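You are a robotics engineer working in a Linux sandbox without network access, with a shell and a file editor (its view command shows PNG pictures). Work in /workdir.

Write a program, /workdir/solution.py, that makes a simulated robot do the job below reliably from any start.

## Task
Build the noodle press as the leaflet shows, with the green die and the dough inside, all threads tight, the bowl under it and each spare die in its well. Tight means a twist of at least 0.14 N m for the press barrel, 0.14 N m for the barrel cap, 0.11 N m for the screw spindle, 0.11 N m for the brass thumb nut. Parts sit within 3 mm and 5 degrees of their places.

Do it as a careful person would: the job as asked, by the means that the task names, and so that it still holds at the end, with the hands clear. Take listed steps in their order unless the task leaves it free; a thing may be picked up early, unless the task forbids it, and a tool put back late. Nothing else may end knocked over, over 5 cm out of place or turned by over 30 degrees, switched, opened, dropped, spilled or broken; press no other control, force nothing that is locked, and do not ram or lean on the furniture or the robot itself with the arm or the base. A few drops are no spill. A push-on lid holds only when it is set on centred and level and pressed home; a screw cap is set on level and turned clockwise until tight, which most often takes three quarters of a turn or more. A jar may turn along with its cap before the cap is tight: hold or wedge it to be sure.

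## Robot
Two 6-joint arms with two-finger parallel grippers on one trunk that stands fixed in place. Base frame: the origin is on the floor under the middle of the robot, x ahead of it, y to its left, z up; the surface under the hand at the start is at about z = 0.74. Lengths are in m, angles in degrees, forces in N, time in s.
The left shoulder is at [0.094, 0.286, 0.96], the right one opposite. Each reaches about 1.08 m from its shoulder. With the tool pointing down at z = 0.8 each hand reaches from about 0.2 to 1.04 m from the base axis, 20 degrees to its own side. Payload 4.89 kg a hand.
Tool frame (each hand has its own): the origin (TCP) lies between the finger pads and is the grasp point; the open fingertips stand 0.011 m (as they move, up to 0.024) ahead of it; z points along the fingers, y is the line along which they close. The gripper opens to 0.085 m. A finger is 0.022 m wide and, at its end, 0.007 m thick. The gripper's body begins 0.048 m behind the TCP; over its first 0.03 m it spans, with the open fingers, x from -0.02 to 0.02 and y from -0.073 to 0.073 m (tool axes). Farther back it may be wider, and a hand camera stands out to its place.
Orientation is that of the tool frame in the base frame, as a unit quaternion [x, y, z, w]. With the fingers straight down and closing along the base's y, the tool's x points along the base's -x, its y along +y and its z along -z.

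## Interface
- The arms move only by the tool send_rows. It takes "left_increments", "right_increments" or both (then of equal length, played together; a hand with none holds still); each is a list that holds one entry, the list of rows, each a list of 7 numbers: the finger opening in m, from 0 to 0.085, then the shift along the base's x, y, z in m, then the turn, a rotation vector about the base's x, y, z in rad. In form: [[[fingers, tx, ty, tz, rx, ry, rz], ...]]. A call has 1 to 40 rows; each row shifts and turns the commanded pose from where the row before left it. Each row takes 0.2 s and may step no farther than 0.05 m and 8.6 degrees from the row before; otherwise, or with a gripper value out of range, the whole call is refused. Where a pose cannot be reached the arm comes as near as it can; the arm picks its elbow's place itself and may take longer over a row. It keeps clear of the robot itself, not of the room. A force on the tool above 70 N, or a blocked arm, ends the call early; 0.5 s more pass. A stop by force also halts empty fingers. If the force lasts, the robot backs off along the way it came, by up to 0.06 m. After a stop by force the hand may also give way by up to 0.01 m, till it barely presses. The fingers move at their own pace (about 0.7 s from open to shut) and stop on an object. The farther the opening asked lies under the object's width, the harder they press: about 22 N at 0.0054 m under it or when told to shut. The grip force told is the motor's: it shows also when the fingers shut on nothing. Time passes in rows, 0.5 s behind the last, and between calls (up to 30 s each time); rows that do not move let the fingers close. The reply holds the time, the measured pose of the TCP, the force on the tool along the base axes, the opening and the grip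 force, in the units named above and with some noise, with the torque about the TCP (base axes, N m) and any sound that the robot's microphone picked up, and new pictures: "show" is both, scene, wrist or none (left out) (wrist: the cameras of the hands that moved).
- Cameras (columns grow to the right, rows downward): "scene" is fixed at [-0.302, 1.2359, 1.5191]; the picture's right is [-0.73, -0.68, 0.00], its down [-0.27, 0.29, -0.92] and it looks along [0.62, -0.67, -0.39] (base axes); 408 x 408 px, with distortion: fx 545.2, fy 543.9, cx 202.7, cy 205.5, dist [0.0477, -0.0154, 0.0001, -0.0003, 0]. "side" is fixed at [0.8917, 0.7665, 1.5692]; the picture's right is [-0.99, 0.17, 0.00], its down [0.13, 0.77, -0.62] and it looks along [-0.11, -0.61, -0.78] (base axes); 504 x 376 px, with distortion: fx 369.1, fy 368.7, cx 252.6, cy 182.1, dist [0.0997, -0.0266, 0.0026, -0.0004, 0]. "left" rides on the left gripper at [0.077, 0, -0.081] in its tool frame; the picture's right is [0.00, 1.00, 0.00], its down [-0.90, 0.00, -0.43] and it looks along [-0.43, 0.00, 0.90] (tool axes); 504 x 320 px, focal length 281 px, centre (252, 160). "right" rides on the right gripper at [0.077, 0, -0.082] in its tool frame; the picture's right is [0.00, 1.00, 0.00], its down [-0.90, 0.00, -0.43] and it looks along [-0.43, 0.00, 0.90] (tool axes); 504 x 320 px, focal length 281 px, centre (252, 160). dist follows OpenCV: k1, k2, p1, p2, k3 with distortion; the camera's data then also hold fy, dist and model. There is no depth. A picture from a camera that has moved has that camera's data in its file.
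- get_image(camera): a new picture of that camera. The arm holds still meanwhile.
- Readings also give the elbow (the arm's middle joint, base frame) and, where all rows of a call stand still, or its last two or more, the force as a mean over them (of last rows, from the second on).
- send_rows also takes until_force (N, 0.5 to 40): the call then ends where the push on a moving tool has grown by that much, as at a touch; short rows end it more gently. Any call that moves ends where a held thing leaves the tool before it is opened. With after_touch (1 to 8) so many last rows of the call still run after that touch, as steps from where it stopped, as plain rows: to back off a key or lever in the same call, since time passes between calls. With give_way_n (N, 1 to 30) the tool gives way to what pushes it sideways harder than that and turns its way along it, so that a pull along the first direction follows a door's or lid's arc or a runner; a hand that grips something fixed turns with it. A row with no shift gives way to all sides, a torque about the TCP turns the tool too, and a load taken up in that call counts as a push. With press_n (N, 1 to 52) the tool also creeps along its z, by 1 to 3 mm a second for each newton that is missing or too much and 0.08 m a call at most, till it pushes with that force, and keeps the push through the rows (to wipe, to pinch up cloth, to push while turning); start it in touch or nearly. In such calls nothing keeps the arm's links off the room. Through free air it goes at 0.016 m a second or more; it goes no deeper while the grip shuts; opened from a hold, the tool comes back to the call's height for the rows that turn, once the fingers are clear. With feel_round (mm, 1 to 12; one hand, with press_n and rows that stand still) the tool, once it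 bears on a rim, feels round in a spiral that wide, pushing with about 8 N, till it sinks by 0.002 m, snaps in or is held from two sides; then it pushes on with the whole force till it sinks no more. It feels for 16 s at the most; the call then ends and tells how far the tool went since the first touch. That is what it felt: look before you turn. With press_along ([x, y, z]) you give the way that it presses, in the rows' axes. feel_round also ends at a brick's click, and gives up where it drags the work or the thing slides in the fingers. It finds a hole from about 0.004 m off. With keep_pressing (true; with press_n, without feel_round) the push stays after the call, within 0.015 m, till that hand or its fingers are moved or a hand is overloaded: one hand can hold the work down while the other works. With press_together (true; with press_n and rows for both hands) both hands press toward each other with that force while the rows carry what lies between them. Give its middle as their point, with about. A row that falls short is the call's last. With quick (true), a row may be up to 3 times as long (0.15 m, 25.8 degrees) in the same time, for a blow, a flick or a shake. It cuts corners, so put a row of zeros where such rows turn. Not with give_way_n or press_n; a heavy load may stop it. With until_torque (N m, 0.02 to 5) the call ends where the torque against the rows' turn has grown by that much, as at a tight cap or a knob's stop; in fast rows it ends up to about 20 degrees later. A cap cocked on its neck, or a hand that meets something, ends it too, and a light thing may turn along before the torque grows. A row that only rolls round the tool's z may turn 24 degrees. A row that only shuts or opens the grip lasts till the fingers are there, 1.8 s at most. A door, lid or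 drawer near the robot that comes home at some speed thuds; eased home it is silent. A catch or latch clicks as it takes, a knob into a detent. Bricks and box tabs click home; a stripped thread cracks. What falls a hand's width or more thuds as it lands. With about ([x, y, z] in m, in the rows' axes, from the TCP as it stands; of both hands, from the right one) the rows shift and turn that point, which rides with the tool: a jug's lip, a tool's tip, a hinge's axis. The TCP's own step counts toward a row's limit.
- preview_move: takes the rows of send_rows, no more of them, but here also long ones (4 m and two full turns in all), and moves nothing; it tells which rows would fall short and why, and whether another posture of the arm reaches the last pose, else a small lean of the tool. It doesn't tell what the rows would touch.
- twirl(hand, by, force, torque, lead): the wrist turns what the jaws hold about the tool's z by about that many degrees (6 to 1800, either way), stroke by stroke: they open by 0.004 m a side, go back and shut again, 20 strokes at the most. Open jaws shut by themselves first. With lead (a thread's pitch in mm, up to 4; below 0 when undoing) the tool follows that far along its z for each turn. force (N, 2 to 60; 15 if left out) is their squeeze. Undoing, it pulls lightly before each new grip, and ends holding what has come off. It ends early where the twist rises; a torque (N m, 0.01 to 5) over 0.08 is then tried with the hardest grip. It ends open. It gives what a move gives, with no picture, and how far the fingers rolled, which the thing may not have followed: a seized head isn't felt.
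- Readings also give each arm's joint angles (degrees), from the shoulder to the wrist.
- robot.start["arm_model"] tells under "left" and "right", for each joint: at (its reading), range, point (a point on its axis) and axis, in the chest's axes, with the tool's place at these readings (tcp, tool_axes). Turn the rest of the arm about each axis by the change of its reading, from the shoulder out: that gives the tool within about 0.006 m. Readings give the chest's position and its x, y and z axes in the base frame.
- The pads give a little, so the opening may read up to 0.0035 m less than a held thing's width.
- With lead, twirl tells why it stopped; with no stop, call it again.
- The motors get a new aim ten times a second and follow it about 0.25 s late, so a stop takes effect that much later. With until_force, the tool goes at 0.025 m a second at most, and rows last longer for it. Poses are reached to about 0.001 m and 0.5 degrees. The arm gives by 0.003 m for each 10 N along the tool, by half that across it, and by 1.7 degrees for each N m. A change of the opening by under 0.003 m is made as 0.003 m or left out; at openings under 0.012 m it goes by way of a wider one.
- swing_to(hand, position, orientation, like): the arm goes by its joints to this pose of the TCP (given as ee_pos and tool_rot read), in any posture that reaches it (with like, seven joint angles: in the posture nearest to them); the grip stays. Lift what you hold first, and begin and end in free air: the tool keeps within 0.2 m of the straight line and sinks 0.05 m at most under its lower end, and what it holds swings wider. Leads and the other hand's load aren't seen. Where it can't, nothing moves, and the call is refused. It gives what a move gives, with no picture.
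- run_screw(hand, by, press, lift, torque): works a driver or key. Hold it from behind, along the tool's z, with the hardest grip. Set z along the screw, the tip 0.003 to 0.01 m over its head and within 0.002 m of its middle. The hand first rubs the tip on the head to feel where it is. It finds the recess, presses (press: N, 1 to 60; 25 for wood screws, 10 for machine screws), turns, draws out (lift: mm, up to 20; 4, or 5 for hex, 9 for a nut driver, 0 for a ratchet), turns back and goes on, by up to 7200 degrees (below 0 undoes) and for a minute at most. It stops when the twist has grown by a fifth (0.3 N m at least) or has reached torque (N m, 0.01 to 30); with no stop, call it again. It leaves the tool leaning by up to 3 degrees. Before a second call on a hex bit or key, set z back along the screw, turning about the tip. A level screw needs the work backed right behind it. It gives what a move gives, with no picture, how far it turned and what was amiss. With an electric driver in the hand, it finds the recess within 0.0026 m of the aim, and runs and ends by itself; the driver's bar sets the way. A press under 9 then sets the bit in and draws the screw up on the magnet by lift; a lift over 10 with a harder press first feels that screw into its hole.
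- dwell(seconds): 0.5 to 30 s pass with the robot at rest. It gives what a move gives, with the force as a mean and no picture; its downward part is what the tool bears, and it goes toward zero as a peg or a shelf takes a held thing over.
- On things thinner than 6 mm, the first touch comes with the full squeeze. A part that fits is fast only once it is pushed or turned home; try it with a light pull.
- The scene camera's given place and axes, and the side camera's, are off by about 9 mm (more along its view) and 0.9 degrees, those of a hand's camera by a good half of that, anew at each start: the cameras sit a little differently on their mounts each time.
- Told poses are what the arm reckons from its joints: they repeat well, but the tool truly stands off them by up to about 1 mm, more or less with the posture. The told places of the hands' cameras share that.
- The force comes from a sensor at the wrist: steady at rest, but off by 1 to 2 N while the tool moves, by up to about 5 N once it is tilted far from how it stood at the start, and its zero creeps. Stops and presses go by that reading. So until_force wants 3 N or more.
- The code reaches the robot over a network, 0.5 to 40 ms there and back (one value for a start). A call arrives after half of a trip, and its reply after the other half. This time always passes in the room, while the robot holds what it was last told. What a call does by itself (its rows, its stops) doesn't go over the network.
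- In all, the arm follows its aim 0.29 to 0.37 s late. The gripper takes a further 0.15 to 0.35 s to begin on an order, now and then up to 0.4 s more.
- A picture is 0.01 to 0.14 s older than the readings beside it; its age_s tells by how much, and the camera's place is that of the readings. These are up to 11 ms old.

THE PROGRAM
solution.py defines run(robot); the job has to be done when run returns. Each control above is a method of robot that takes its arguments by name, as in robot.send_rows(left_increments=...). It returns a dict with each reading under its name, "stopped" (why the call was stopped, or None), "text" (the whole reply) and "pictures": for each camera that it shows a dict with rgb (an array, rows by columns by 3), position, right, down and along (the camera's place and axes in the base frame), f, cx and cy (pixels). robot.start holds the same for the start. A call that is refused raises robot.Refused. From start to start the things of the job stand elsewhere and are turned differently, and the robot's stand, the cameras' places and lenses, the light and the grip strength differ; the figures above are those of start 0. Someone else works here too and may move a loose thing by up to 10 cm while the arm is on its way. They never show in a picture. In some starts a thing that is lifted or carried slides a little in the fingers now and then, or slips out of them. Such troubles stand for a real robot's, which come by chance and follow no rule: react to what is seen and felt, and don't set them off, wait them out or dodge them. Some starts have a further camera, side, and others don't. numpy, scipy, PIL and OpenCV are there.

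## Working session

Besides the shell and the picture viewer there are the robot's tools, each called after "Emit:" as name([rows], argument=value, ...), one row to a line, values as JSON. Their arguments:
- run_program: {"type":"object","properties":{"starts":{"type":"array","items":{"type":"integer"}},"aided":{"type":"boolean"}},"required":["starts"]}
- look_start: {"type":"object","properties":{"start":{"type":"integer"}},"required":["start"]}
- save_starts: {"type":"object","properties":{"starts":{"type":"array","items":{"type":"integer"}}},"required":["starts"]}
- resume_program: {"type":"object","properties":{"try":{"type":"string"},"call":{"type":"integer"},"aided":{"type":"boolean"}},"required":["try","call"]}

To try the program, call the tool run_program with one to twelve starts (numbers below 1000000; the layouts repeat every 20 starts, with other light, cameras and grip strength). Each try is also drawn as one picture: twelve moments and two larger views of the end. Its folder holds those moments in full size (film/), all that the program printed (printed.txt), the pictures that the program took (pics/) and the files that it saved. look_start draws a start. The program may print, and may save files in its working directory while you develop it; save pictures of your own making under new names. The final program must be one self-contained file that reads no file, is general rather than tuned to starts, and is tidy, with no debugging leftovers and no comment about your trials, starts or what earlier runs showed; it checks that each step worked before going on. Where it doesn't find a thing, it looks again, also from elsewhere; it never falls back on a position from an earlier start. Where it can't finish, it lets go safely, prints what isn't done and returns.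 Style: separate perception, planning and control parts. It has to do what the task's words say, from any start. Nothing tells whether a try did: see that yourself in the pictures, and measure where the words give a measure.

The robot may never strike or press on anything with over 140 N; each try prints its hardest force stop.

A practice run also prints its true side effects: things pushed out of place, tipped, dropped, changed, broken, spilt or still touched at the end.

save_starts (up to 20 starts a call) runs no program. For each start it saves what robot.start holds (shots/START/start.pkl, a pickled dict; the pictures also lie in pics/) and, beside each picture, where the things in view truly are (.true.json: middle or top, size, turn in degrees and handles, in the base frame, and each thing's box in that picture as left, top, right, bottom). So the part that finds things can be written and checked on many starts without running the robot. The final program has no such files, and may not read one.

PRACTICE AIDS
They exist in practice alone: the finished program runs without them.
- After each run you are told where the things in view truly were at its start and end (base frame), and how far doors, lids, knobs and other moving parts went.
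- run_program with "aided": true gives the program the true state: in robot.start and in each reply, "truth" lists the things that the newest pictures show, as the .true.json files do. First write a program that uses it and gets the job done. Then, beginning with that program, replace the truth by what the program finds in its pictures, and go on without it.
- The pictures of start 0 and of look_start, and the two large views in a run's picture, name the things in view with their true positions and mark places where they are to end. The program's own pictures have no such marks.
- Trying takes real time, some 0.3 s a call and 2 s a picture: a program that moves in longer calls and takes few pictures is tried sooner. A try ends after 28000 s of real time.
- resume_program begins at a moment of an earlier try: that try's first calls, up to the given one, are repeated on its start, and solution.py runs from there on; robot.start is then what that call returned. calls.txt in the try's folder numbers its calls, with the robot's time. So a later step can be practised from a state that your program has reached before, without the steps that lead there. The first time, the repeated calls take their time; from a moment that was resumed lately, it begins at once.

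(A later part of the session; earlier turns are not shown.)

```bash
cd /workdir && wc -l src/*.py && ls dev tools
```

```text
    14 src/00_header.py
   107 src/10_geometry.py
   171 src/20_shapes.py
   139 src/25_catalogue.py
   152 src/30_view.py
   219 src/35_fit.py
   161 src/40_search.py
    58 src/50_kinematics.py
   163 src/55_room.py
   240 src/60_plan.py
    63 src/65_leaflet.py
   193 src/70_arm.py
   207 src/75_lookout.py
   176 src/80_fitter.py
   130 src/85_fitting.py
    64 src/90_job.py
  2257 total
dev:
collect.py
e1.py
e10.py
e11.py
e12.py
e13.py
e14.py
e2.py
e3.py
e4.py
e5.py
e6.py
e7.py
e8.py
e9.py
exp.py
restore.py
trace.py
truthy.py

tools:
brief.py
bundle.py
bundle0.py
calib_dbg.py
classes.py
colours.py
data.py
ed.py
ends.py
guess.py
imprints.py
layouts.py
lf.py
lf2.py
lf3.py
lf4.py
lib.py
mont.py
percept.py
plan.py
rec.py
slides.py
table.py
wheel.py
xlib.py
```

```bash
cd /workdir && cat src/75_lookout.py src/90_job.py
```

```text
# ----------------------------------------------------------------------------
# Control: moving the cameras and keeping the scene up to date
# ----------------------------------------------------------------------------
class Lookout:
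    FOUND = 0.40            # the score from which a search has found a thing
    CONFIRMED = 0.50        # the support from which a thing is where it was expected
    SEEN_HOME = 0.42        # the same for a part in its place, which the press half hides
    SURVEY = [(0.42, 0.12, None), (0.42, 0.44, None), (0.68, 0.44, None), (0.68, 0.13, None),
              (0.90, 0.12, 160), (0.90, 0.42, 160)]
    SURVEY_VARIATIONS = [(0.0, 0.41), (0.05, 0.41), (-0.03, 0.35), (0.09, 0.35), (0.02, 0.30)]     # offset, height
    ROUND_THE_STAND = [(135, -20, -0.05, 0.05), (135, 0, 0, 0), (45, 0, 0, 0), (0, 20, -0.08, 0.02),
                       (-45, 0, 0, 0), (-90, 0, -0.07, 0.06), (-135, 0, 0, 0)]

    def __init__(self, arms, scene):
        self.arms, self.scene = arms, scene
        self.variations = itertools.cycle(self.SURVEY_VARIATIONS)

    def views_from(self, arm, choices):
        """One picture from each list of tool poses, taken at the first pose that the arm can get to."""
        self.arms.use(arm.space)
        views = []
        for tools in choices:
            tool = next(filter(arm.can_stand_at, tools), None)
            if tool is not None:
                arm.travel(tool)
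                views.append(self.picture(arm))
        return views

    def picture(self, arm):
        if arm.load:
            self.scene.put(arm.load.thing, arm.pose @ arm.load.in_hand)
        return arm.picture()

    def survey(self):
        """Pictures of the whole table from above, each arm taking its own half, from other places each time."""
        (offset, height), views = next(self.variations), []
        for arm in self.arms.in_turn():
            choices, space = [], arm.space
            for x, y, back in self.SURVEY:
                eye = np.array([x - offset, (y - offset) * space.sign, self.scene.table + height])
                axes = (tool_axes(space.kinematics.outward(eye - [0.1, 0, 0]) + back * space.sign, -22) if back
                        else tool_axes(0, -15))
                choices.append([pose(eye + rise * UP - axes @ CAMERA_AT, axes)
                                for rise in np.arange(0, 0.48 - height, 0.03)])
            views += self.views_from(arm, choices)
        return views

    def begin(self):
        """Finds the stand and the leaflet, calibrates both cameras on the stand, then finds the loose things."""
        scene, views = self.scene, []
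        for arm in self.arms.both:
            arm.set_jaws(FULLY_OPEN)
        self.arms.use(self.arms.both[0].space)
        for _ in range(3):
            views += self.survey()
            for arm in self.arms.both:
                arm.camera.learn_wood([view for view in views if view.camera is arm.camera])
            scene.top = table_top(views, scene.table)
            if self.spot(views, STAND):
                break
        else:
            raise Mishap('the stand is nowhere to be seen')
        leaflet, score = find_leaflet(views, scene)
        if score > 0.8:
            scene.put(LEAFLET, leaflet)
        for arm in self.arms.in_turn():
            self.calibrate(arm)
        if LEAFLET in scene.places:
            scene.put(LEAFLET, locate(views, LEAFLET, leaflet, scene, Leeway(0.012, 2.0)).place)
        for thing in LOOSE_THINGS:
            if not self.spot(views, thing, ('lying' if thing in LIE_AT_FIRST else 'upright',)):
                scene.lost[thing] = []

    def calibrate(self, arm):
        kinematics = arm.space.kinematics
        for _ in range(4):
            over = self.scene.on_stand((-20, 0), 160)[:3, 3]
            spoke = (over - kinematics.base) * [1, 1, 0]
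            over -= unit(spoke) * max(0.0, np.linalg.norm(spoke) - 0.85)
            views = self.views_from(arm, [[pose(over + out * unit(spoke) + rise * UP,
                                                tool_axes(kinematics.outward(over) + yaw * arm.space.sign, lean))]
                                          for yaw, lean, out, rise in self.ROUND_THE_STAND])
            place, supports = calibrate(arm.camera, views, self.scene)
            if len(supports) >= 4 and min(supports) > 0.55:
                self.scene.put(STAND, place)
                arm.camera.calibrated = True
                return
            arm.camera.mount = np.eye(4)
            self.scene.lose(STAND)
            self.find(STAND)
        raise Mishap(f'the {arm.side} camera could not be calibrated')

    def spot(self, views, thing, postures=None, ground=None):
        """Searches the pictures for a thing and enters it in the scene. Returns whether it was found."""
        if thing is LEAFLET:
            place, score = find_leaflet(views, self.scene)
            score -= 0.4
        else:
            place, score = search(views, thing, self.scene, postures or thing.postures, ground)
        if score < self.FOUND:
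            return False
        on_table = raised(place, self.scene.table - place[2, 3])
        self.scene.put(thing, on_table if thing is STAND else place)
        if thing is SPINDLE and not is_tilted(place):
            self.scene.put(HOLDER, locate(views, HOLDER, on_table, self.scene, Leeway(1 * MM, 45)).place)
        return True

    def face(self, point, distance, slant, yaw):
        """Brings a camera to look at a point. Returns its arm, or None where neither can."""
        for arm in self.arms.in_turn():
            tool = next(filter(arm.can_stand_at, arm.space.vantages(point, distance, slant, yaw)), None)
            if tool is not None:
                self.arms.use(arm.space).travel(tool)
                return arm
        return None

    def views_of(self, point, distance, slant, yaws):
        point = np.array([*point[:2], self.scene.table])
        return [self.picture(arm) for yaw in yaws if (arm := self.face(point, distance, slant, yaw))]

    def find(self, thing):
        """Looks for a lost thing: on the press if it was there, where else it has been, and then everywhere."""
        scene, points, views = self.scene, self.scene.lost[thing], []
        step = next((step for step in STEPS if step.thing not in scene.mounted), STEPS[-1])
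        due = step.thing is thing
        was_there = due and any(level_distance(pose(point), step.place(scene)) < 0.02 for point in points)
        if was_there and self.finds_on_press(step):
            return True
        for yaw, point in itertools.product((0, 120), points):
            views += self.views_of(point, 0.36, 0, [yaw])
            if views and self.spot(views, thing):
                break
        for _ in range(2):
            if thing in scene.lost:
                views += self.survey()
                for other in list(scene.lost):
                    self.spot(views, other)
            if thing in scene.lost and thing.width:
                self.spot(views, thing, ground=STAND)
        if thing in scene.lost:
            return due and self.finds_on_press(step)
        if thing.flips and (close := self.views_of(thing.middle(scene.places[thing]), 0.17, 30, (0, 120))):
            self.spot(close, thing, ground=scene.ground_of(thing))
        return True

    def finds_on_press(self, step):
        """Looks whether a lost part is in its place or just short of it."""
        points = self.scene.lost[step.thing]
        self.scene.put(step.thing, step.place(self.scene))
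        if self.sees_home(step) or step.thing not in self.scene.lost:
            return True
        self.scene.lost[step.thing] = points
        return False

    def find_lost(self, *needed):
        """Finds all that has gone astray. A thing that is not needed is given up after one search."""
        for thing in set(needed) - set(self.scene.places):
            self.scene.lost.setdefault(thing, [])
        while self.scene.lost:
            thing = STAND if STAND in self.scene.lost else next(iter(self.scene.lost))
            if not self.find(thing):
                if thing is STAND or thing in needed:
                    raise Mishap(f'the {thing.name} is nowhere to be seen')
                del self.scene.lost[thing]

    def look(self, arm, target=None, doubtful=None):
        """Takes a picture, measures the target in it, and notes which of the things in view have gone."""
        scene, view = self.scene, self.picture(arm)
        for thing, place in list(scene.places.items()):
            if thing in (*scene.mounted, *scene.lost, doubtful, arm.load and arm.load.thing):
                continue
            if thing is target or self.in_plain_view(view, thing, place):
                sighting = locate([view], thing, place, scene, resting_leeway(thing, place, 6 * MM))
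                if sighting.support < (self.CONFIRMED if thing is target else 0.8 * self.CONFIRMED):
                    scene.lose(thing)
                elif thing is target:
                    scene.put(thing, sighting.place)
        return view

    def in_plain_view(self, view, thing, place):
        ray = thing.middle(place) - view.eye
        return (np.linalg.norm(ray) < 0.4 and angle_between(ray, -UP) < 55
                and Outline(view, thing, place, self.scene).seen > (0.45 if thing is STAND else 0.7))

    def sees_home(self, step):
        """Measures from up to three sides whether a part is in its place. If not, notes where it is instead."""
        scene, thing = self.scene, step.thing
        best = Sighting(None, 0.0, 0.0)
        for yaw in (None, 0, 120, -120):
            arm = self.arms.out if yaw is None else self.face(thing.middle(step.place(scene)), 0.19, 20, yaw)
            view = arm and self.look(arm, STAND, thing)
            if STAND in scene.lost:
                self.find_lost()
            elif view:
                home = step.place(scene)
                sighting = locate([view], thing, home, scene, step.leeway)
                if sighting.support > self.SEEN_HOME and sighting.seen > 0.2 and step.accepts(home, sighting.place):
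                    scene.put(thing, pose(home[:3, 3], sighting.place[:3, :3]))
                    return True
                best = max(best, sighting, key=lambda s: s.support * min(s.seen, 0.4))
        if best.support > self.CONFIRMED:
            scene.put(thing, best.place)
        else:
            scene.lose(thing)
        return False


# ----------------------------------------------------------------------------
# The job: every step is done, checked, and tried anew if it went wrong
# ----------------------------------------------------------------------------
class Job:
    TABLE = 0.74
    ATTEMPTS = 12

    def __init__(self, robot):
        self.scene = Scene(self.TABLE)
        self.arms = Arms(robot, self.scene)
        self.lookout = Lookout(self.arms, self.scene)
        planner = Planner(self.scene, [arm.space for arm in self.arms.both])
        self.fitter = Fitter(self.arms, self.scene, planner, self.lookout)

    def build(self):
        """Follows the leaflet, then checks once more the parts that nothing holds in their places."""
        self.insist(self.lookout.begin)
        for step in STEPS:
            self.insist(self.do, step)
        for step in STEPS:
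            if step.thing in (*SPARE_DIES, BOWL):
                self.scene.mounted.remove(step.thing)
                self.insist(self.do, step)

    def insist(self, action, *arguments):
        for _ in range(self.ATTEMPTS):
            try:
                self.fitter.free_hands()
                return action(*arguments)
            except Mishap as mishap:
                print(f'Trouble: {mishap}')
                with contextlib.suppress(Mishap):
                    self.fitter.recover(mishap)
        raise Mishap('the trouble persists')

    def do(self, step):
        """Fits a part, unless it is in its place already."""
        self.lookout.find_lost(step.thing)
        if not (step.is_near_home(self.scene) and self.is_done(step)):
            self.fitter.draw_stand_near()
            getattr(self.fitter, step.fitting)(step)
            if not self.is_done(step):
                raise Mishap(f'the {step.thing.name} is not fast in its place')
        self.scene.mounted.append(step.thing)

    def is_done(self, step):
        return self.lookout.sees_home(step) and (not step.pitch or step.thing in self.fitter.tight)

    def finish(self):
        """Leaves both hands empty and clear of the press."""
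        for action in (self.fitter.free_hands, self.fitter.lay_down, lambda: self.arms.park(self.arms.out)):
            with contextlib.suppress(Mishap):
                action()


def run(robot):
    job = Job(robot)
    try:
        job.build()
    except Mishap as mishap:
        print(f'Giving up: {mishap}')
    job.finish()
    undone = [step.thing.name for step in STEPS if step.thing not in job.scene.mounted]
    print('Not done: ' + ', '.join(undone) if undone else 'The noodle press is built.')
```

```bash
cd /workdir && cat src/80_fitter.py src/85_fitting.py
```

```text
# ----------------------------------------------------------------------------
# Control: taking parts, carrying them and putting them down
# ----------------------------------------------------------------------------
class Carrier:
    def __init__(self, arms, scene, planner, lookout):
        self.arms, self.scene, self.planner, self.lookout = arms, scene, planner, lookout

    def approach(self, thing, berths):
        """Hovers over the thing until it is seen where the plan has it. Returns the leg, or None if there is none."""
        for _ in range(5):
            self.lookout.find_lost(thing, *[HOLDER] * (thing is SPINDLE))
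            leg, expected = self.planner.next_leg(thing, berths), self.scene.places[thing]
            if leg is None:
                return None
            arm = self.arms.use(leg.pick.space)
            arm.jaws = leg.pick.grip.ajar
            arm.travel(arm.space.hover(leg.pick.tool(expected), arm.jaws))
            self.lookout.look(arm, thing)
            if not self.scene.lost and level_distance(expected, self.scene.places[thing]) < 3.5 * MM:
                return leg
        raise Mishap(f'the {thing.name} is not where it seems to be')

    def reach_for(self, thing, leg):
        """Brings the open fingers from their hover to the thing. Returns the tool's pose for the grip."""
        arm, tool = self.arms.out, leg.pick.tool(self.scene.places[thing])
        arm.glide(backed(tool, min(0.03, np.linalg.norm(arm.aim[:3, 3] - tool[:3, 3]))), within=1 * MM)
        if arm.feel_toward(tool, force=5.0, stride=4 * MM):
            raise Mishap(f'the fingers met something on their way to the {thing.name}')
        return tool

    def take(self, thing, leg, pitch=0.0):
        """Grips the thing and lifts it a little. Given a pitch, it first undoes the thread on which the thing sits."""
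        arm, grip, place, tool = self.arms.out, leg.pick.grip, self.scene.places[thing], self.reach_for(thing, leg)
        in_hand = shifted(inverse(grip.tool), (inverse(arm.pose) @ tool)[:3, 3] * [1, 0, 1])
        for _ in range(3 if pitch else 0):
            if 'off' in arm.twirl(-1080, pitch)[1]:
                break
        arm.shut_on(thing, grip.width)
        load = Load(thing, in_hand, place, Imprint(self.lookout.picture(arm), thing, arm.pose @ in_hand))
        if not thing.squash and not arm.holds(load, grip):
            arm.set_jaws(grip.ajar)
            raise Mishap(f'the fingers missed the {thing.name}')
        arm.load, arm.grip = load, grip
        if not arm.lifts(0.02):
            self.let_go(place)
            raise Mishap(f'the {thing.name} is stuck')

    def check_hold(self, view, berth):
        """Compares the load with its imprint. One that has slid is fit only for being put down."""
        load = self.arms.out.load
        slide = load.imprint.slide(view)
        if slide is None and load.thing.squash:
            raise Mishap(f'the {load.thing.name} left the fingers')
        if not load.slid and (slide is None or slide >= (6 if load.thing.squash else 3)):
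            load.slid = True
            if berth.support:
                raise Mishap(f'the {load.thing.name} slid in the fingers')

    def hover_over(self, berth):
        """Brings the load, by sight, to where the berth's way begins. Returns the tool's poses along that way."""
        arm = self.arms.out
        for _ in range(6):
            self.lookout.find_lost(berth.support or STAND)
            load, way = self.arms.use(arm.space).load, berth.poses(self.scene)
            stance = self.planner.stance(arm.space, load.thing, arm.grip, way, load.in_hand, arm.aim)
            if stance is None or not self.planner.admits(berth, load.thing):
                raise Mishap(f'the {load.thing.name} cannot be brought in as it is held')
            goal = stance.tool(way[0], load.in_hand)
            if separation(goal, arm.aim) < 0.01:
                arm.glide(goal)
            else:
                arm.travel(goal)
            self.check_hold(self.lookout.look(arm, berth.support), berth)
            if not self.scene.lost:
                tools = [stance.tool(place, load.in_hand) for place in berth.poses(self.scene)]
                if separation(tools[0], goal) < 2.5 * MM:
                    arm.glide(tools[0], within=0.8 * MM)
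                    return tools
        raise Mishap(f'the {arm.load.thing.name} could not be lined up')

    def let_go(self, place):
        """Opens the fingers, enters the part at this place and draws back."""
        arm = self.arms.out
        self.scene.put(arm.load.thing, place)
        arm.release(arm.grip.ajar)
        self.draw_back()

    def draw_back(self):
        arm = self.arms.out
        arm.glide(arm.space.hover(arm.aim, arm.jaws))

    def put_down(self, berth):
        """Puts the load on the table or into the holder."""
        arm = self.arms.out
        arm.load.refusals += 1
        load, tool = arm.load, self.hover_over(berth)[-1]
        lowest = tool[2, 3] - (0.01 if load.slid else 0.0 if load.thing.squash else 3 * MM)
        arm.feel_toward(raised(tool, lowest - tool[2, 3]))
        if berth.support and arm.pose[2, 3] > tool[2, 3] + 0.015:
            arm.feel_round(5, 4)
            arm.feel_toward(raised(arm.aim, lowest - arm.aim[2, 3]))
        if arm.pose[2, 3] > tool[2, 3] + (0.015 if load.slid else 5 * MM):
            raise Mishap(f'the {load.thing.name} met something before it was down')
        self.let_go(shifted(berth.poses(self.scene)[-1], (arm.pose - tool)[:3, 3] * [1, 1, 0]))

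    def make_room(self, thing, berths):
        """Takes away the part that most crowds the thing or its way in."""
        other, stops = self.planner.clearing(thing, berths) or (None, None)
        leg = stops and self.approach(other, stops)
        if not leg:
            raise Mishap(f'there is no way to bring the {thing.name} to its place')
        self.take(other, leg)
        self.put_down(leg.berth)

    def draw_stand_near(self):
        """Slides the stand by its bridge toward the robot, if the top of the press would be out of reach."""
        berth = self.planner.nearer_stand()
        leg = berth and self.approach(STAND, [berth])
        if leg and leg.berth is berth:
            arm, tool = self.arms.out, self.reach_for(STAND, leg)
            arm.set_jaws(0.0)
            arm.feel_toward(leg.pick.tool(berth.way[-1]), force=20.0, stride=2 * MM)
            arm.set_jaws(leg.pick.grip.ajar)
            self.scene.put(STAND, shifted(self.scene.places[STAND], (arm.pose - tool)[:3, 3] * [1, 1, 0]))
            self.draw_back()
            self.lookout.look(arm, STAND)

    def fetch(self, step):
        """Carries a part, by as many legs as it needs, to over its place. Returns the tool's poses on the way in."""
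        for _ in range(6):
            leg = self.approach(step.thing, step.berths)
            if leg is None:
                self.make_room(step.thing, step.berths)
                continue
            self.take(step.thing, leg, step.pitch * step.is_near_home(self.scene))
            if leg.berth in step.berths:
                return self.hover_over(leg.berth)
            self.put_down(leg.berth)
        raise Mishap(f'the {step.thing.name} does not get to its place')

    def free_hands(self):
        """Puts down what a hand still holds. What is stuck where it is stays there."""
        for arm in self.arms.in_turn():
            if arm.load and arm.space.room([arm.aim], arm.opening, load=arm.load) < 8 * MM and not arm.lifts(0.02):
                self.lay_down()
            if arm.load:
                self.lookout.find_lost()
                self.arms.use(arm.space)
                stop = self.planner.stop_for(arm.space, arm.load, arm.grip, arm.pose[:3, 3])
                if stop is None:
                    raise Mishap(f'there is no place to put the {arm.load.thing.name} down')
                self.put_down(stop)

    def recover(self, mishap):
        """Notes a part that has left the fingers, draws an empty hand out, and doubts the stand after a collision."""
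        for arm in self.arms.both:
            if arm.load and not arm.holds(arm.load, arm.grip):
                self.scene.put(arm.load.thing, arm.pose @ arm.load.in_hand)
                self.scene.lose(arm.load.thing, arm.load.origin[:3, 3])
                arm.release(arm.grip.ajar)
        if isinstance(mishap, Collision) and STAND in self.scene.places:
            self.scene.lose(STAND)
        arm = self.arms.out
        if not arm.load and (isinstance(mishap, Collision) or arm.space.room([arm.aim], arm.opening) < 8 * MM):
            arm.feel_toward(arm.space.hover(arm.aim, arm.jaws), force=7.0, stride=5 * MM)

    def lay_down(self):
        """Lowers what a hand still holds until it rests on whatever is under it, and lets go."""
        for arm in self.arms.in_turn():
            if arm.load:
                self.arms.out = arm
                lowest = apply(arm.pose, arm.load.surface())[:, 2].min()
                arm.feel_toward(raised(arm.aim, self.scene.table - lowest), stride=4 * MM)
                self.let_go(arm.pose @ arm.load.in_hand)


# ----------------------------------------------------------------------------
# Control: the ways in which a part goes home
# ----------------------------------------------------------------------------
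class Fitter(Carrier):
    TORQUE = 0.26           # with room to spare over the twist that counts as tight

    def __init__(self, arms, scene, planner, lookout):
        super().__init__(arms, scene, planner, lookout)
        self.tight = set()

    def foot(self):
        """The height of the load's foot over the table, in millimetres."""
        arm = self.arms.out
        return ((arm.pose @ arm.load.in_hand)[2, 3] - self.scene.table) / MM

    def lower_to(self, height, force=3.0):
        """Lowers the load until its foot is at that height or touches. Returns whether it touched."""
        arm = self.arms.out
        return arm.feel_toward(raised(arm.aim, (height - self.foot()) * MM), force)

    def set(self, step):
        """Sets a die into its recess."""
        self.fetch(step)
        if self.lower_to(step.home - 4) and self.foot() > step.home + 1.6:
            self.arms.out.feel_round(6, 4)
        if abs(self.foot() - step.home) > 2.6:
            raise Mishap(f'the {step.thing.name} does not go in')
        self.let_go(step.place(self.scene))

    def feed(self, step):
        """Lowers a part into the barrel as far as the fingers allow, sees that it is in, and lets it go."""
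        self.fetch(step)
        arm, aimed_at = self.arms.out, step.place(self.scene)
        if self.lower_to(step.touch) and not step.thing.squash:
            arm.feel_round(5, 3)
            self.lower_to(step.touch)
        self.lookout.look(arm, STAND)
        if (self.foot() > step.touch + 7 or STAND in self.scene.lost
                or level_distance(aimed_at, step.place(self.scene)) > 4 * MM):
            raise Mishap(f'the {step.thing.name} does not go in')
        self.let_go(step.place(self.scene))

    def key(self, step):
        """Lowers the wheel on to the square and turns it clockwise. It sinks as the corners come into line."""
        self.fetch(step)
        arm = self.arms.out
        self.lower_to(step.home - 3)
        if self.foot() > step.touch + 8:
            arm.feel_round(4, 3)
            self.lower_to(step.home - 3)
        for force in (4, 7, 7):
            arm.press(force)
        heights = [self.foot()]
        for _ in range(KEY_TURN // 5):
            sunk, stalled = max(step.touch, *heights) - self.foot(), self.foot() > min(heights[-2:]) - 0.2
            if sunk > 2.6 or (sunk > 1.2 and stalled) or abs(arm.felt[5]) > 0.12:
                if self.push_home(step):
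                    wheel = arm.pose @ arm.load.in_hand
                    return self.let_go(pose(step.place(self.scene)[:3, 3], turn('z', bearing(wheel[:3, 0]))))
                if abs(arm.felt[5]) > 0.12:
                    break
            heights.append(self.foot())
            arm.press(4, -5)
        raise Mishap('the wheel does not go on to its square')

    def push_home(self, step):
        """Pushes firmly and yields to the twist that the corners give. Returns whether the load is down."""
        arm = self.arms.out
        for force in (6, 9, 12, 12, 12, 12):
            if self.foot() > step.home + 2.5:
                arm.press(force, 2.5 * np.sign(arm.felt[5]) * (abs(arm.felt[5]) > 0.03))
        return self.foot() <= step.home + 2.5

    def screw(self, step):
        """Sets a part on its thread and turns it until it is tight."""
        self.tight.discard(step.thing)
        self.fetch(step)
        arm = self.arms.out
        self.lower_to(step.touch - 4)
        if self.foot() > step.touch + 2.2:
            arm.feel_round(5, 3)
        turned, needed, stopped = self.start_thread(step), (step.touch - step.home) / step.pitch * 360, ''
        arm.load, arm.grip = None, None
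        self.scene.put(step.thing, step.place(self.scene))
        while not stopped and turned < needed + 700:
            rolled, stopped = arm.twirl(np.clip(needed + 300 - turned, 360, 1800), step.pitch, torque=self.TORQUE)
            turned += max(rolled, 60)
        if 'twist' in stopped and turned > 0.7 * needed:
            self.tight.add(step.thing)
        self.draw_back()

    def start_thread(self, step):
        """Presses the load down and turns it until it holds against a light pull. Returns how far it was turned."""
        arm = self.arms.out
        for turned in range(30, START_TURN + 1, 30) if abs(self.foot() - step.touch) < 3.5 else ():
            arm.press(4)
            arm.press(4, -30)
            if not arm.lifts(5 * MM, force=9.0):
                arm.press(3)
                return turned
            self.lower_to(step.touch - 4)
        raise Mishap(f'the {step.thing.name} does not take its thread')

    def slide(self, step):
        """Brings the bowl in under the bridge, sets it down and pushes it against the pins."""
        if not step.is_near_home(self.scene):
            _, before, under, down = self.fetch(step)
            arm = self.arms.out
            if arm.feel_toward(before, 4.0, 4 * MM):
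                raise Mishap('the bowl met something before the stand')
            if arm.feel_toward(under, 4.0, 4 * MM):
                arm.glide(before)
                raise Mishap('the bowl met something under the bridge')
            arm.feel_toward(raised(down, -3 * MM))
            self.let_go(pose([*(arm.pose @ arm.load.in_hand)[:2, 3], step.place(self.scene)[2, 3]]))
        push = self.planner.bowl_push([arm.space for arm in self.arms.in_turn()])
        if push is None:
            raise Mishap('there is no room to push the bowl home')
        arm, tools = self.arms.use(push[0]), push[1]
        arm.jaws = PUSH_OPENING
        arm.travel(raised(tools[0], 0.03))
        if arm.feel_toward(tools[0], 5.0, 4 * MM):
            raise Mishap('the fingers met something behind the bowl')
        arm.probe(tools, 6.0)
        self.scene.put(BOWL, step.place(self.scene))
        reached = int(np.argmin([separation(tool, arm.aim) for tool in tools]))
        arm.follow(tools[max(reached - 6, 0):reached][::-1] or tools[:1])
        self.draw_back()
```

```bash
cd /workdir && cat src/70_arm.py src/55_room.py
```

```text
# ----------------------------------------------------------------------------
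# Control: one arm and its hand
# ----------------------------------------------------------------------------
class Mishap(Exception):
    """A move or a check went wrong. The job looks again and tries anew."""


class Collision(Mishap):
    """An arm met something where the way should have been clear."""


class Arm:
    """Sends rows to one arm and keeps its commanded pose, which every row builds on."""
    ROWS_PER_CALL = 40
    ROW_DECIMALS = 4        # the robot rounds a row's numbers to this

    def __init__(self, robot, space):
        self.robot, self.space, self.side = robot, space, space.side
        self.camera = Camera()
        self.load, self.grip = None, None
        self.read(robot.start)
        self.aim, self.jaws = self.pose.copy(), min(self.opening, FULLY_OPEN)
        self.free_wrench = self.wrench

    def read(self, reply):
        self.pose = pose(reply[self.side + '_ee_pos'], Rotation.from_quat(reply[self.side + '_tool_rot']).as_matrix())
        self.wrench = np.r_[reply[self.side + '_ft_force'], reply[self.side + '_torque']]
        self.opening, self.squeeze = reply[self.side + '_opening'], reply[self.side + '_finger_force']
        return reply.get('stopped')

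    @property
    def felt(self):
        """The force and the torque on the tool, counted from when it last stood in free air."""
        return self.wrench - self.free_wrench

    def call(self, control, **arguments):
        try:
            return getattr(self.robot, control)(**arguments)
        except self.robot.Refused as refusal:
            raise Mishap(f'the robot refused: {refusal}') from refusal

    def picture(self):
        picture = self.call('get_image', camera=self.side)['pictures'][self.side]
        return View(picture, self.camera, self.pose, self.opening)

    def rows_to(self, poses):
        """The rows that lead through the poses, each with the commanded pose that it ends in."""
        aim = self.aim
        for target in poses:
            shift, rotation = target[:3, 3] - aim[:3, 3], rotation_between(aim, target)
            count = int(max(np.linalg.norm(shift) / 0.049, np.linalg.norm(rotation) / np.radians(8.5))) + 1
            step = np.round(np.r_[shift, rotation] / count, self.ROW_DECIMALS)
            for _ in range(count):
                aim = pose(aim[:3, 3] + step[:3], twist(step)[:3, :3] @ aim[:3, :3])
                yield [float(self.jaws), *step.tolist()], aim

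    def send(self, poses, **options):
        """Runs through the poses. Returns why the robot stopped early, or None."""
        plan = list(self.rows_to(poses))
        for first in range(0, len(plan), self.ROWS_PER_CALL):
            rows, aims = zip(*plan[first:first + self.ROWS_PER_CALL])
            stopped = self.read(self.call('send_rows', **{self.side + '_increments': [list(rows)]}, **options))
            self.aim = self.pose.copy() if stopped or 'press_n' in options else aims[-1]
            if stopped:
                return stopped
        return None

    def carry(self, poses, **options):
        """Like send, but minds the load. A soft one may lose touch for a moment and still be held."""
        for _ in range(4):
            stopped = self.send(poses, **options)
            alarm = bool(stopped) and 'left the tool' in stopped
            if self.load and (alarm or not self.load.thing.squash) and not self.holds(self.load, self.grip):
                raise Mishap(f'the {self.load.thing.name} left the fingers')
            if not alarm:
                return stopped
            poses = poses[int(np.argmin([np.linalg.norm((tool - self.pose) * [1, 1, 1, 5]) for tool in poses])):]
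        raise Mishap(f'the {self.side} hand keeps losing touch')

    def holds(self, load, grip):
        """Whether the fingers are on the load. Of a soft one only a picture tells that."""
        if load.thing.squash:
            return load.imprint.slide(self.picture()) is not None
        return abs(self.opening - grip.width) < 2.4 * MM and self.squeeze > 3

    def follow(self, poses, within=2 * MM):
        """Runs through free air and comes to rest at the last pose. What is missing then is made up for."""
        goal = poses[-1]
        for _ in range(3):
            stopped = self.carry([*poses, goal])
            self.aim, self.free_wrench, poses = self.pose.copy(), self.wrench, [goal]
            if stopped or np.linalg.norm(self.wrench[:3]) > 12:
                raise Collision(f'the {self.side} arm met something')
            if separation(self.pose, goal) < within:
                return
        if separation(self.pose, goal) > 4 * MM:
            raise Mishap(f'the {self.side} arm fell short')

    def glide(self, goal, stride=0.015, within=2 * MM):
        self.follow(self.space.line(self.aim, goal, stride), within)

    def route_to(self, goal):
        return self.space.route(self.aim, goal, self.grip.width if self.load else max(self.opening, self.jaws), self.load)

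    def can_stand_at(self, tool):
        """Whether the hand has ample room at this pose, and a way to get there."""
        return self.space.room([tool], self.opening, load=self.load) > 0.022 and self.route_to(tool) is not None

    def travel(self, goal):
        """Goes to the goal by a way that is clear of all known things. A load goes the last bit by feel."""
        route = self.route_to(goal)
        if route is None:
            raise Mishap(f'the {self.side} arm has no clear way')
        if self.load and len(route) > 2:
            self.follow(route[:-2], within=0.01)
            if self.probe(route[-2:], 8.0):
                raise Collision(f'the {self.load.thing.name} met something on its way')
            route = []
        self.follow(route or [goal])

    def probe(self, poses, force):
        """Runs slowly through the poses until the tool touches something. Returns whether it did."""
        return self.carry(poses, until_force=force) is not None

    def feel_toward(self, goal, force=3.0, stride=1.5 * MM):
        return self.probe(self.space.line(self.aim, goal, stride), force)

    def lifts(self, height, force=7.0):
        """Pulls gently upward. Returns whether the tool came up; if it is held back, it lets up again."""
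        start = self.pose
        held_back = self.feel_toward(raised(self.aim, height), force, height / 4)
        if not held_back and self.pose[2, 3] - start[2, 3] > height / 3:
            return True
        self.carry([start])
        return False

    def feel_round(self, force, millimetres):
        """Presses down and circles on a rim until the load sinks in."""
        self.carry([self.aim] * 3, press_n=force, feel_round=millimetres, press_along=[0, 0, -1])

    def press(self, force, degrees=0.0):
        """Presses down while turning, and gives way to the side as the last reading asks."""
        sideways = np.clip(self.felt[:3] * [0.12, 0.12, 0], -0.6, 0.6) * MM
        goal = shifted(turned_about(self.aim, self.aim[:3, 3], turn('z', degrees)), sideways)
        self.carry([goal] * 4, press_n=force)

    def set_jaws(self, opening):
        self.jaws = min(opening, FULLY_OPEN)
        if self.send([self.aim] * 5):
            self.send([self.aim] * 5)

    def shut_on(self, thing, width):
        """Grips firmly or, a soft thing, by a last small step that keeps the fingers from striking it."""
        for opening in (width - thing.squash + 3.3 * MM, width - thing.squash) if thing.squash else (0.0,):
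            self.set_jaws(opening)

    def release(self, opening):
        self.load, self.grip = None, None
        self.set_jaws(opening)

    def twirl(self, degrees, pitch, **options):
        """Turns what is between the fingers. Returns how far they rolled and why they stopped."""
        reply = self.call('twirl', hand=self.side, by=int(degrees), force=20, lead=float(np.sign(degrees) * pitch),
                          **options)
        stopped = self.read(reply)
        self.aim, self.jaws = self.pose.copy(), min(self.opening, FULLY_OPEN)
        return abs(reply['fingers rolled']), stopped or ''


class Arms:
    """Both arms. One of them is out over the table at a time; the other waits at its side."""

    def __init__(self, robot, scene):
        chest = np.array(robot.start['chest position'])
        self.both = [Arm(robot, Workspace(side, Kinematics(robot.start['arm_model'][side], chest), scene))
                     for side in ('left', 'right')]
        self.scene, self.out = scene, self.both[1]

    def park(self, arm):
        arm.travel(pose([0.35, 0.55 * arm.space.sign, self.scene.table + 0.3], tool_axes(0)))

    def use(self, space):
        """Hands over to the arm of that workspace."""
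        if self.out.space is not space:
            self.park(self.out)
        self.out = next(arm for arm in self.both if arm.space is space)
        return self.out

    def in_turn(self):
        """Both arms, the one that is out first."""
        return sorted(self.both, key=lambda arm: arm is not self.out)


# ----------------------------------------------------------------------------
# Planning: the room round a hand, and routes through it
# ----------------------------------------------------------------------------
FAR = 0.05
HAND_BOXES = [((-20, -73, -78), (20, 73, -56)), ((-38, -38, -140), (38, 38, -80)),
              ((30, -19, -118), (99, 19, -84)), ((-58, -22, -123), (-33, 22, -82))]
ARM_RADIUS = 0.06


@lru_cache(maxsize=None)
def hand_surface(opening):
    """Points on the hand, in the tool frame, and the extra room that each of them needs."""
    groups = []
    for index, (depth, outline) in enumerate(finger_pieces(opening)):
        spacing, extra = (4.0, 0.0) if index < 2 else (10.0, 2.0)
        corners = np.array(outline)
        border = np.vstack([np.linspace(a, b, int(np.linalg.norm(b - a) / spacing) + 1, endpoint=False)
                            for a, b in zip(corners, np.roll(corners, 1, axis=0))])
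        points = [(x, side * y, z) for x in steps(depth, 1.9 * spacing) for y, z in border for side in (-1, 1)]
        groups.append((np.array(points), extra))
    for low, high in HAND_BOXES:
        points = lattice(*(np.linspace(a, b, int((b - a) / 18) + 2) for a, b in zip(low, high)))
        groups.append((points[(np.isclose(points, low) | np.isclose(points, high)).any(axis=1)], 4.0))
    return (np.vstack([points for points, _ in groups]) * MM,
            np.concatenate([np.full(len(points), extra) for points, extra in groups]) * MM)


@dataclass
class Load:
    """A thing between the fingers."""
    thing: Thing
    in_hand: np.ndarray     # its pose in the tool frame
    origin: np.ndarray      # its pose before it was taken
    imprint: Imprint
    slid: bool = False
    refusals: int = 0       # how often putting it down has failed

    def surface(self):
        points = self.thing.shape.corners
        return apply(self.in_hand, points[::len(points) // 150 + 1])


def posture_of(tool, kinematics):
    """A tool pose as position, swing of the fingers from straight down, and yaw within the wrist's range."""
    swing = unit(np.cross(-UP, tool[:3, 2])) * np.radians(angle_between(-UP, tool[:3, 2]))
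    yaw, outward = bearing(-Rotation.from_rotvec(-swing).apply(tool[:3, 0])), kinematics.outward(tool[:3, 3])
    return np.r_[tool[:3, 3], swing, outward + wrap(yaw - outward)]


def sweep(first, last, stride):
    """Tool poses from one posture to another, at most stride and 8 degrees apart, easing in and out."""
    change = last - first
    strides = max(np.linalg.norm(change[:3]) / stride, (np.degrees(np.linalg.norm(change[3:6])) + abs(change[6])) / 8)
    speeds = np.ones(int(strides) + 3 if strides > 0.3 else 1)
    speeds[[0, -1]] = 0.5
    postures = first + np.outer(np.cumsum(speeds) / speeds.sum(), change)
    return [pose(p[:3], Rotation.from_rotvec(p[3:6]).as_matrix() @ tool_axes(p[6])) for p in postures]


class Workspace:
    """Tells how near one arm comes to the things of the scene, and finds it a clear way."""
    CEILING = 0.40

    def __init__(self, side, kinematics, scene):
        self.side, self.kinematics, self.scene = side, kinematics, scene
        self.sign = 1 if side == 'left' else -1

    def distances(self, points, without=()):
        """How far the points are from the table and the things, counted up to FAR beyond an arm's radius."""
        distances = np.minimum(points[..., 2] - self.scene.table, FAR + ARM_RADIUS)
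        low, high = points.reshape(-1, 3).min(axis=0), points.reshape(-1, 3).max(axis=0)
        for thing, place in self.scene.places.items():
            middle, reach = thing.middle(place), thing.shape.radius + FAR + ARM_RADIUS
            if thing not in without and np.linalg.norm(np.clip(middle, low, high) - middle) < reach:
                near = np.linalg.norm(points - middle, axis=-1) < thing.shape.radius + distances
                distances[near] = np.minimum(distances[near], thing.shape.distance(apply(inverse(place), points[near])))
        return distances

    def reached(self, tools):
        return self.kinematics.solve(tools)[0] & (self.sign * tools[:, 1, 3] > -0.3)

    def gaps(self, tools, opening, without=(), load=None):
        """For each tool pose, the free room at points all over the hand, the arm and the load."""
        points, extra = hand_surface(round(opening, 3))
        if load:
            carried = load.surface()
            points, extra = np.vstack([points, carried]), np.r_[extra, np.zeros(len(carried))]
            without = (*without, load.thing)
        joints = self.kinematics.solve(tools)[2]
        limbs = np.concatenate([joints[:, :-1] + f * np.diff(joints, axis=1) for f in np.linspace(0.2, 1, 5)], axis=1)
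        cloud = np.concatenate([points @ tools[:, :3, :3].transpose(0, 2, 1) + tools[:, None, :3, 3], limbs], axis=1)
        return np.minimum(self.distances(cloud, without) - np.r_[extra, np.full(limbs.shape[1], ARM_RADIUS)], FAR)

    def room(self, tools, opening, without=(), load=None):
        """The least gap over some tool poses; negative where one of them is out of reach."""
        tools = np.array(tools)
        return float(self.gaps(tools, opening, without, load).min()) if self.reached(tools).all() else -1.0

    def line(self, start, goal, stride):
        return sweep(posture_of(start, self.kinematics), posture_of(goal, self.kinematics), stride)

    def lifted(self, tool, height):
        """The pose at that height over this one, drawn toward the shoulder as far as the reach demands."""
        inward = unit((self.kinematics.base - tool[:3, 3]) * [1, 1, 0])
        poses = np.array([shifted(tool, max(height - tool[2, 3], 0) * UP + pull * inward)
                          for pull in np.arange(0, 0.2, 0.015)])
        return poses[self.reached(poses).argmax()]

    def cruising_height(self, start, goal, load):
        """The TCP's height at which the hand passes over all that stands near its way, but for the leaflet."""
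        way = np.linspace(start[:2, 3], goal[:2, 3], 12)
        tops = [apply(place, thing.shape.corners)[:, 2].max() for thing, place in self.scene.places.items()
                if thing is not LEAFLET and not (load and thing is load.thing)
                and np.linalg.norm(way - thing.middle(place)[:2], axis=1).min() < thing.shape.radius + 0.15]
        hanging = [0.025] + [-(load.surface() @ tool[2, :3]).min() for tool in (start, goal) if load]
        return max([self.scene.table + 0.04, *tops]) + 0.025 + max(hanging)

    def route(self, start, goal, opening, load=None):
        """Tool poses that lead up, across and down to the goal clear of everything, or None."""
        lowest = min(start[2, 3], goal[2, 3])
        cruise = max(self.cruising_height(start, goal, load), lowest)
        heights = [cruise, *np.arange(cruise + 0.03, self.scene.table + self.CEILING, 0.03),
                   *np.arange(cruise - 0.02, lowest - 0.02, -0.02)]
        for backs, margin, height in itertools.product(([0.0], [0.0, 0.04, 0.09]), (0.022, 0.012, 0.004), heights):
            up = self.ascent(start, height, backs, opening, load, margin)
            down = up and self.ascent(goal, height, backs, opening, load, margin)
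            if down and self.passable(up[-1], down[-1], opening, load, margin):
                corners = up + down[::-1]
                return [tool for a, b in zip(corners, corners[1:]) if not np.allclose(a, b)
                        for tool in self.line(a, b, 0.03 if load else 0.045)]
        return None

    def ascent(self, tool, height, backs, opening, load, margin):
        """The corners of a clear way up to a height, which first backs off along the fingers if need be; or None."""
        needed = min(float(self.gaps(tool[None], opening, load=load).min()) - 2 * MM, margin)
        for away in (backed(tool, distance) for distance in backs):
            corners = [tool, away, self.lifted(away, height)]
            if all(self.passable(a, b, opening, load, needed) for a, b in zip(corners, corners[1:])):
                return corners
        return None

    def passable(self, start, goal, opening, load, needed):
        """Whether the straight way is clear and, once the arm is well within its range, stays there."""
        if np.allclose(start, goal):
            return True
        tools = np.array([start, *self.line(start, goal, 0.012)])
        reached, rolls = self.reached(tools), self.kinematics.solve(tools)[1]
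        return ((reached[:-1] <= reached[1:]).all() and np.abs(np.diff(rolls)).max() < 40
                and self.gaps(tools[1:], opening, load=load).min() >= needed)

    def hover(self, tool, opening):
        """The pose on the fingers' line of approach from which the camera has a good view of their goal."""
        poses = [backed(tool, distance) for distance in np.arange(0.02, 0.061, 0.005)]
        clear = list(itertools.takewhile(lambda p: self.room([p], opening) > 1.5 * MM, poses))
        return (clear or poses[:1])[-1]

    def vantages(self, point, distance, slant, yaw):
        """Tool poses from which the camera looks down at a point, beginning at that distance, slant and yaw."""
        for farther, more, turned in itertools.product((1, 1.4), (0, 12, 25, -12), (0, 45, -45, 90, -90, 135, -135)):
            axes = tool_axes(self.kinematics.outward(point) + wrap(yaw + turned), slant + more - 25.5)
            yield pose(point - axes @ (CAMERA_AT + farther * distance * CAMERA_ALONG), axes)
```

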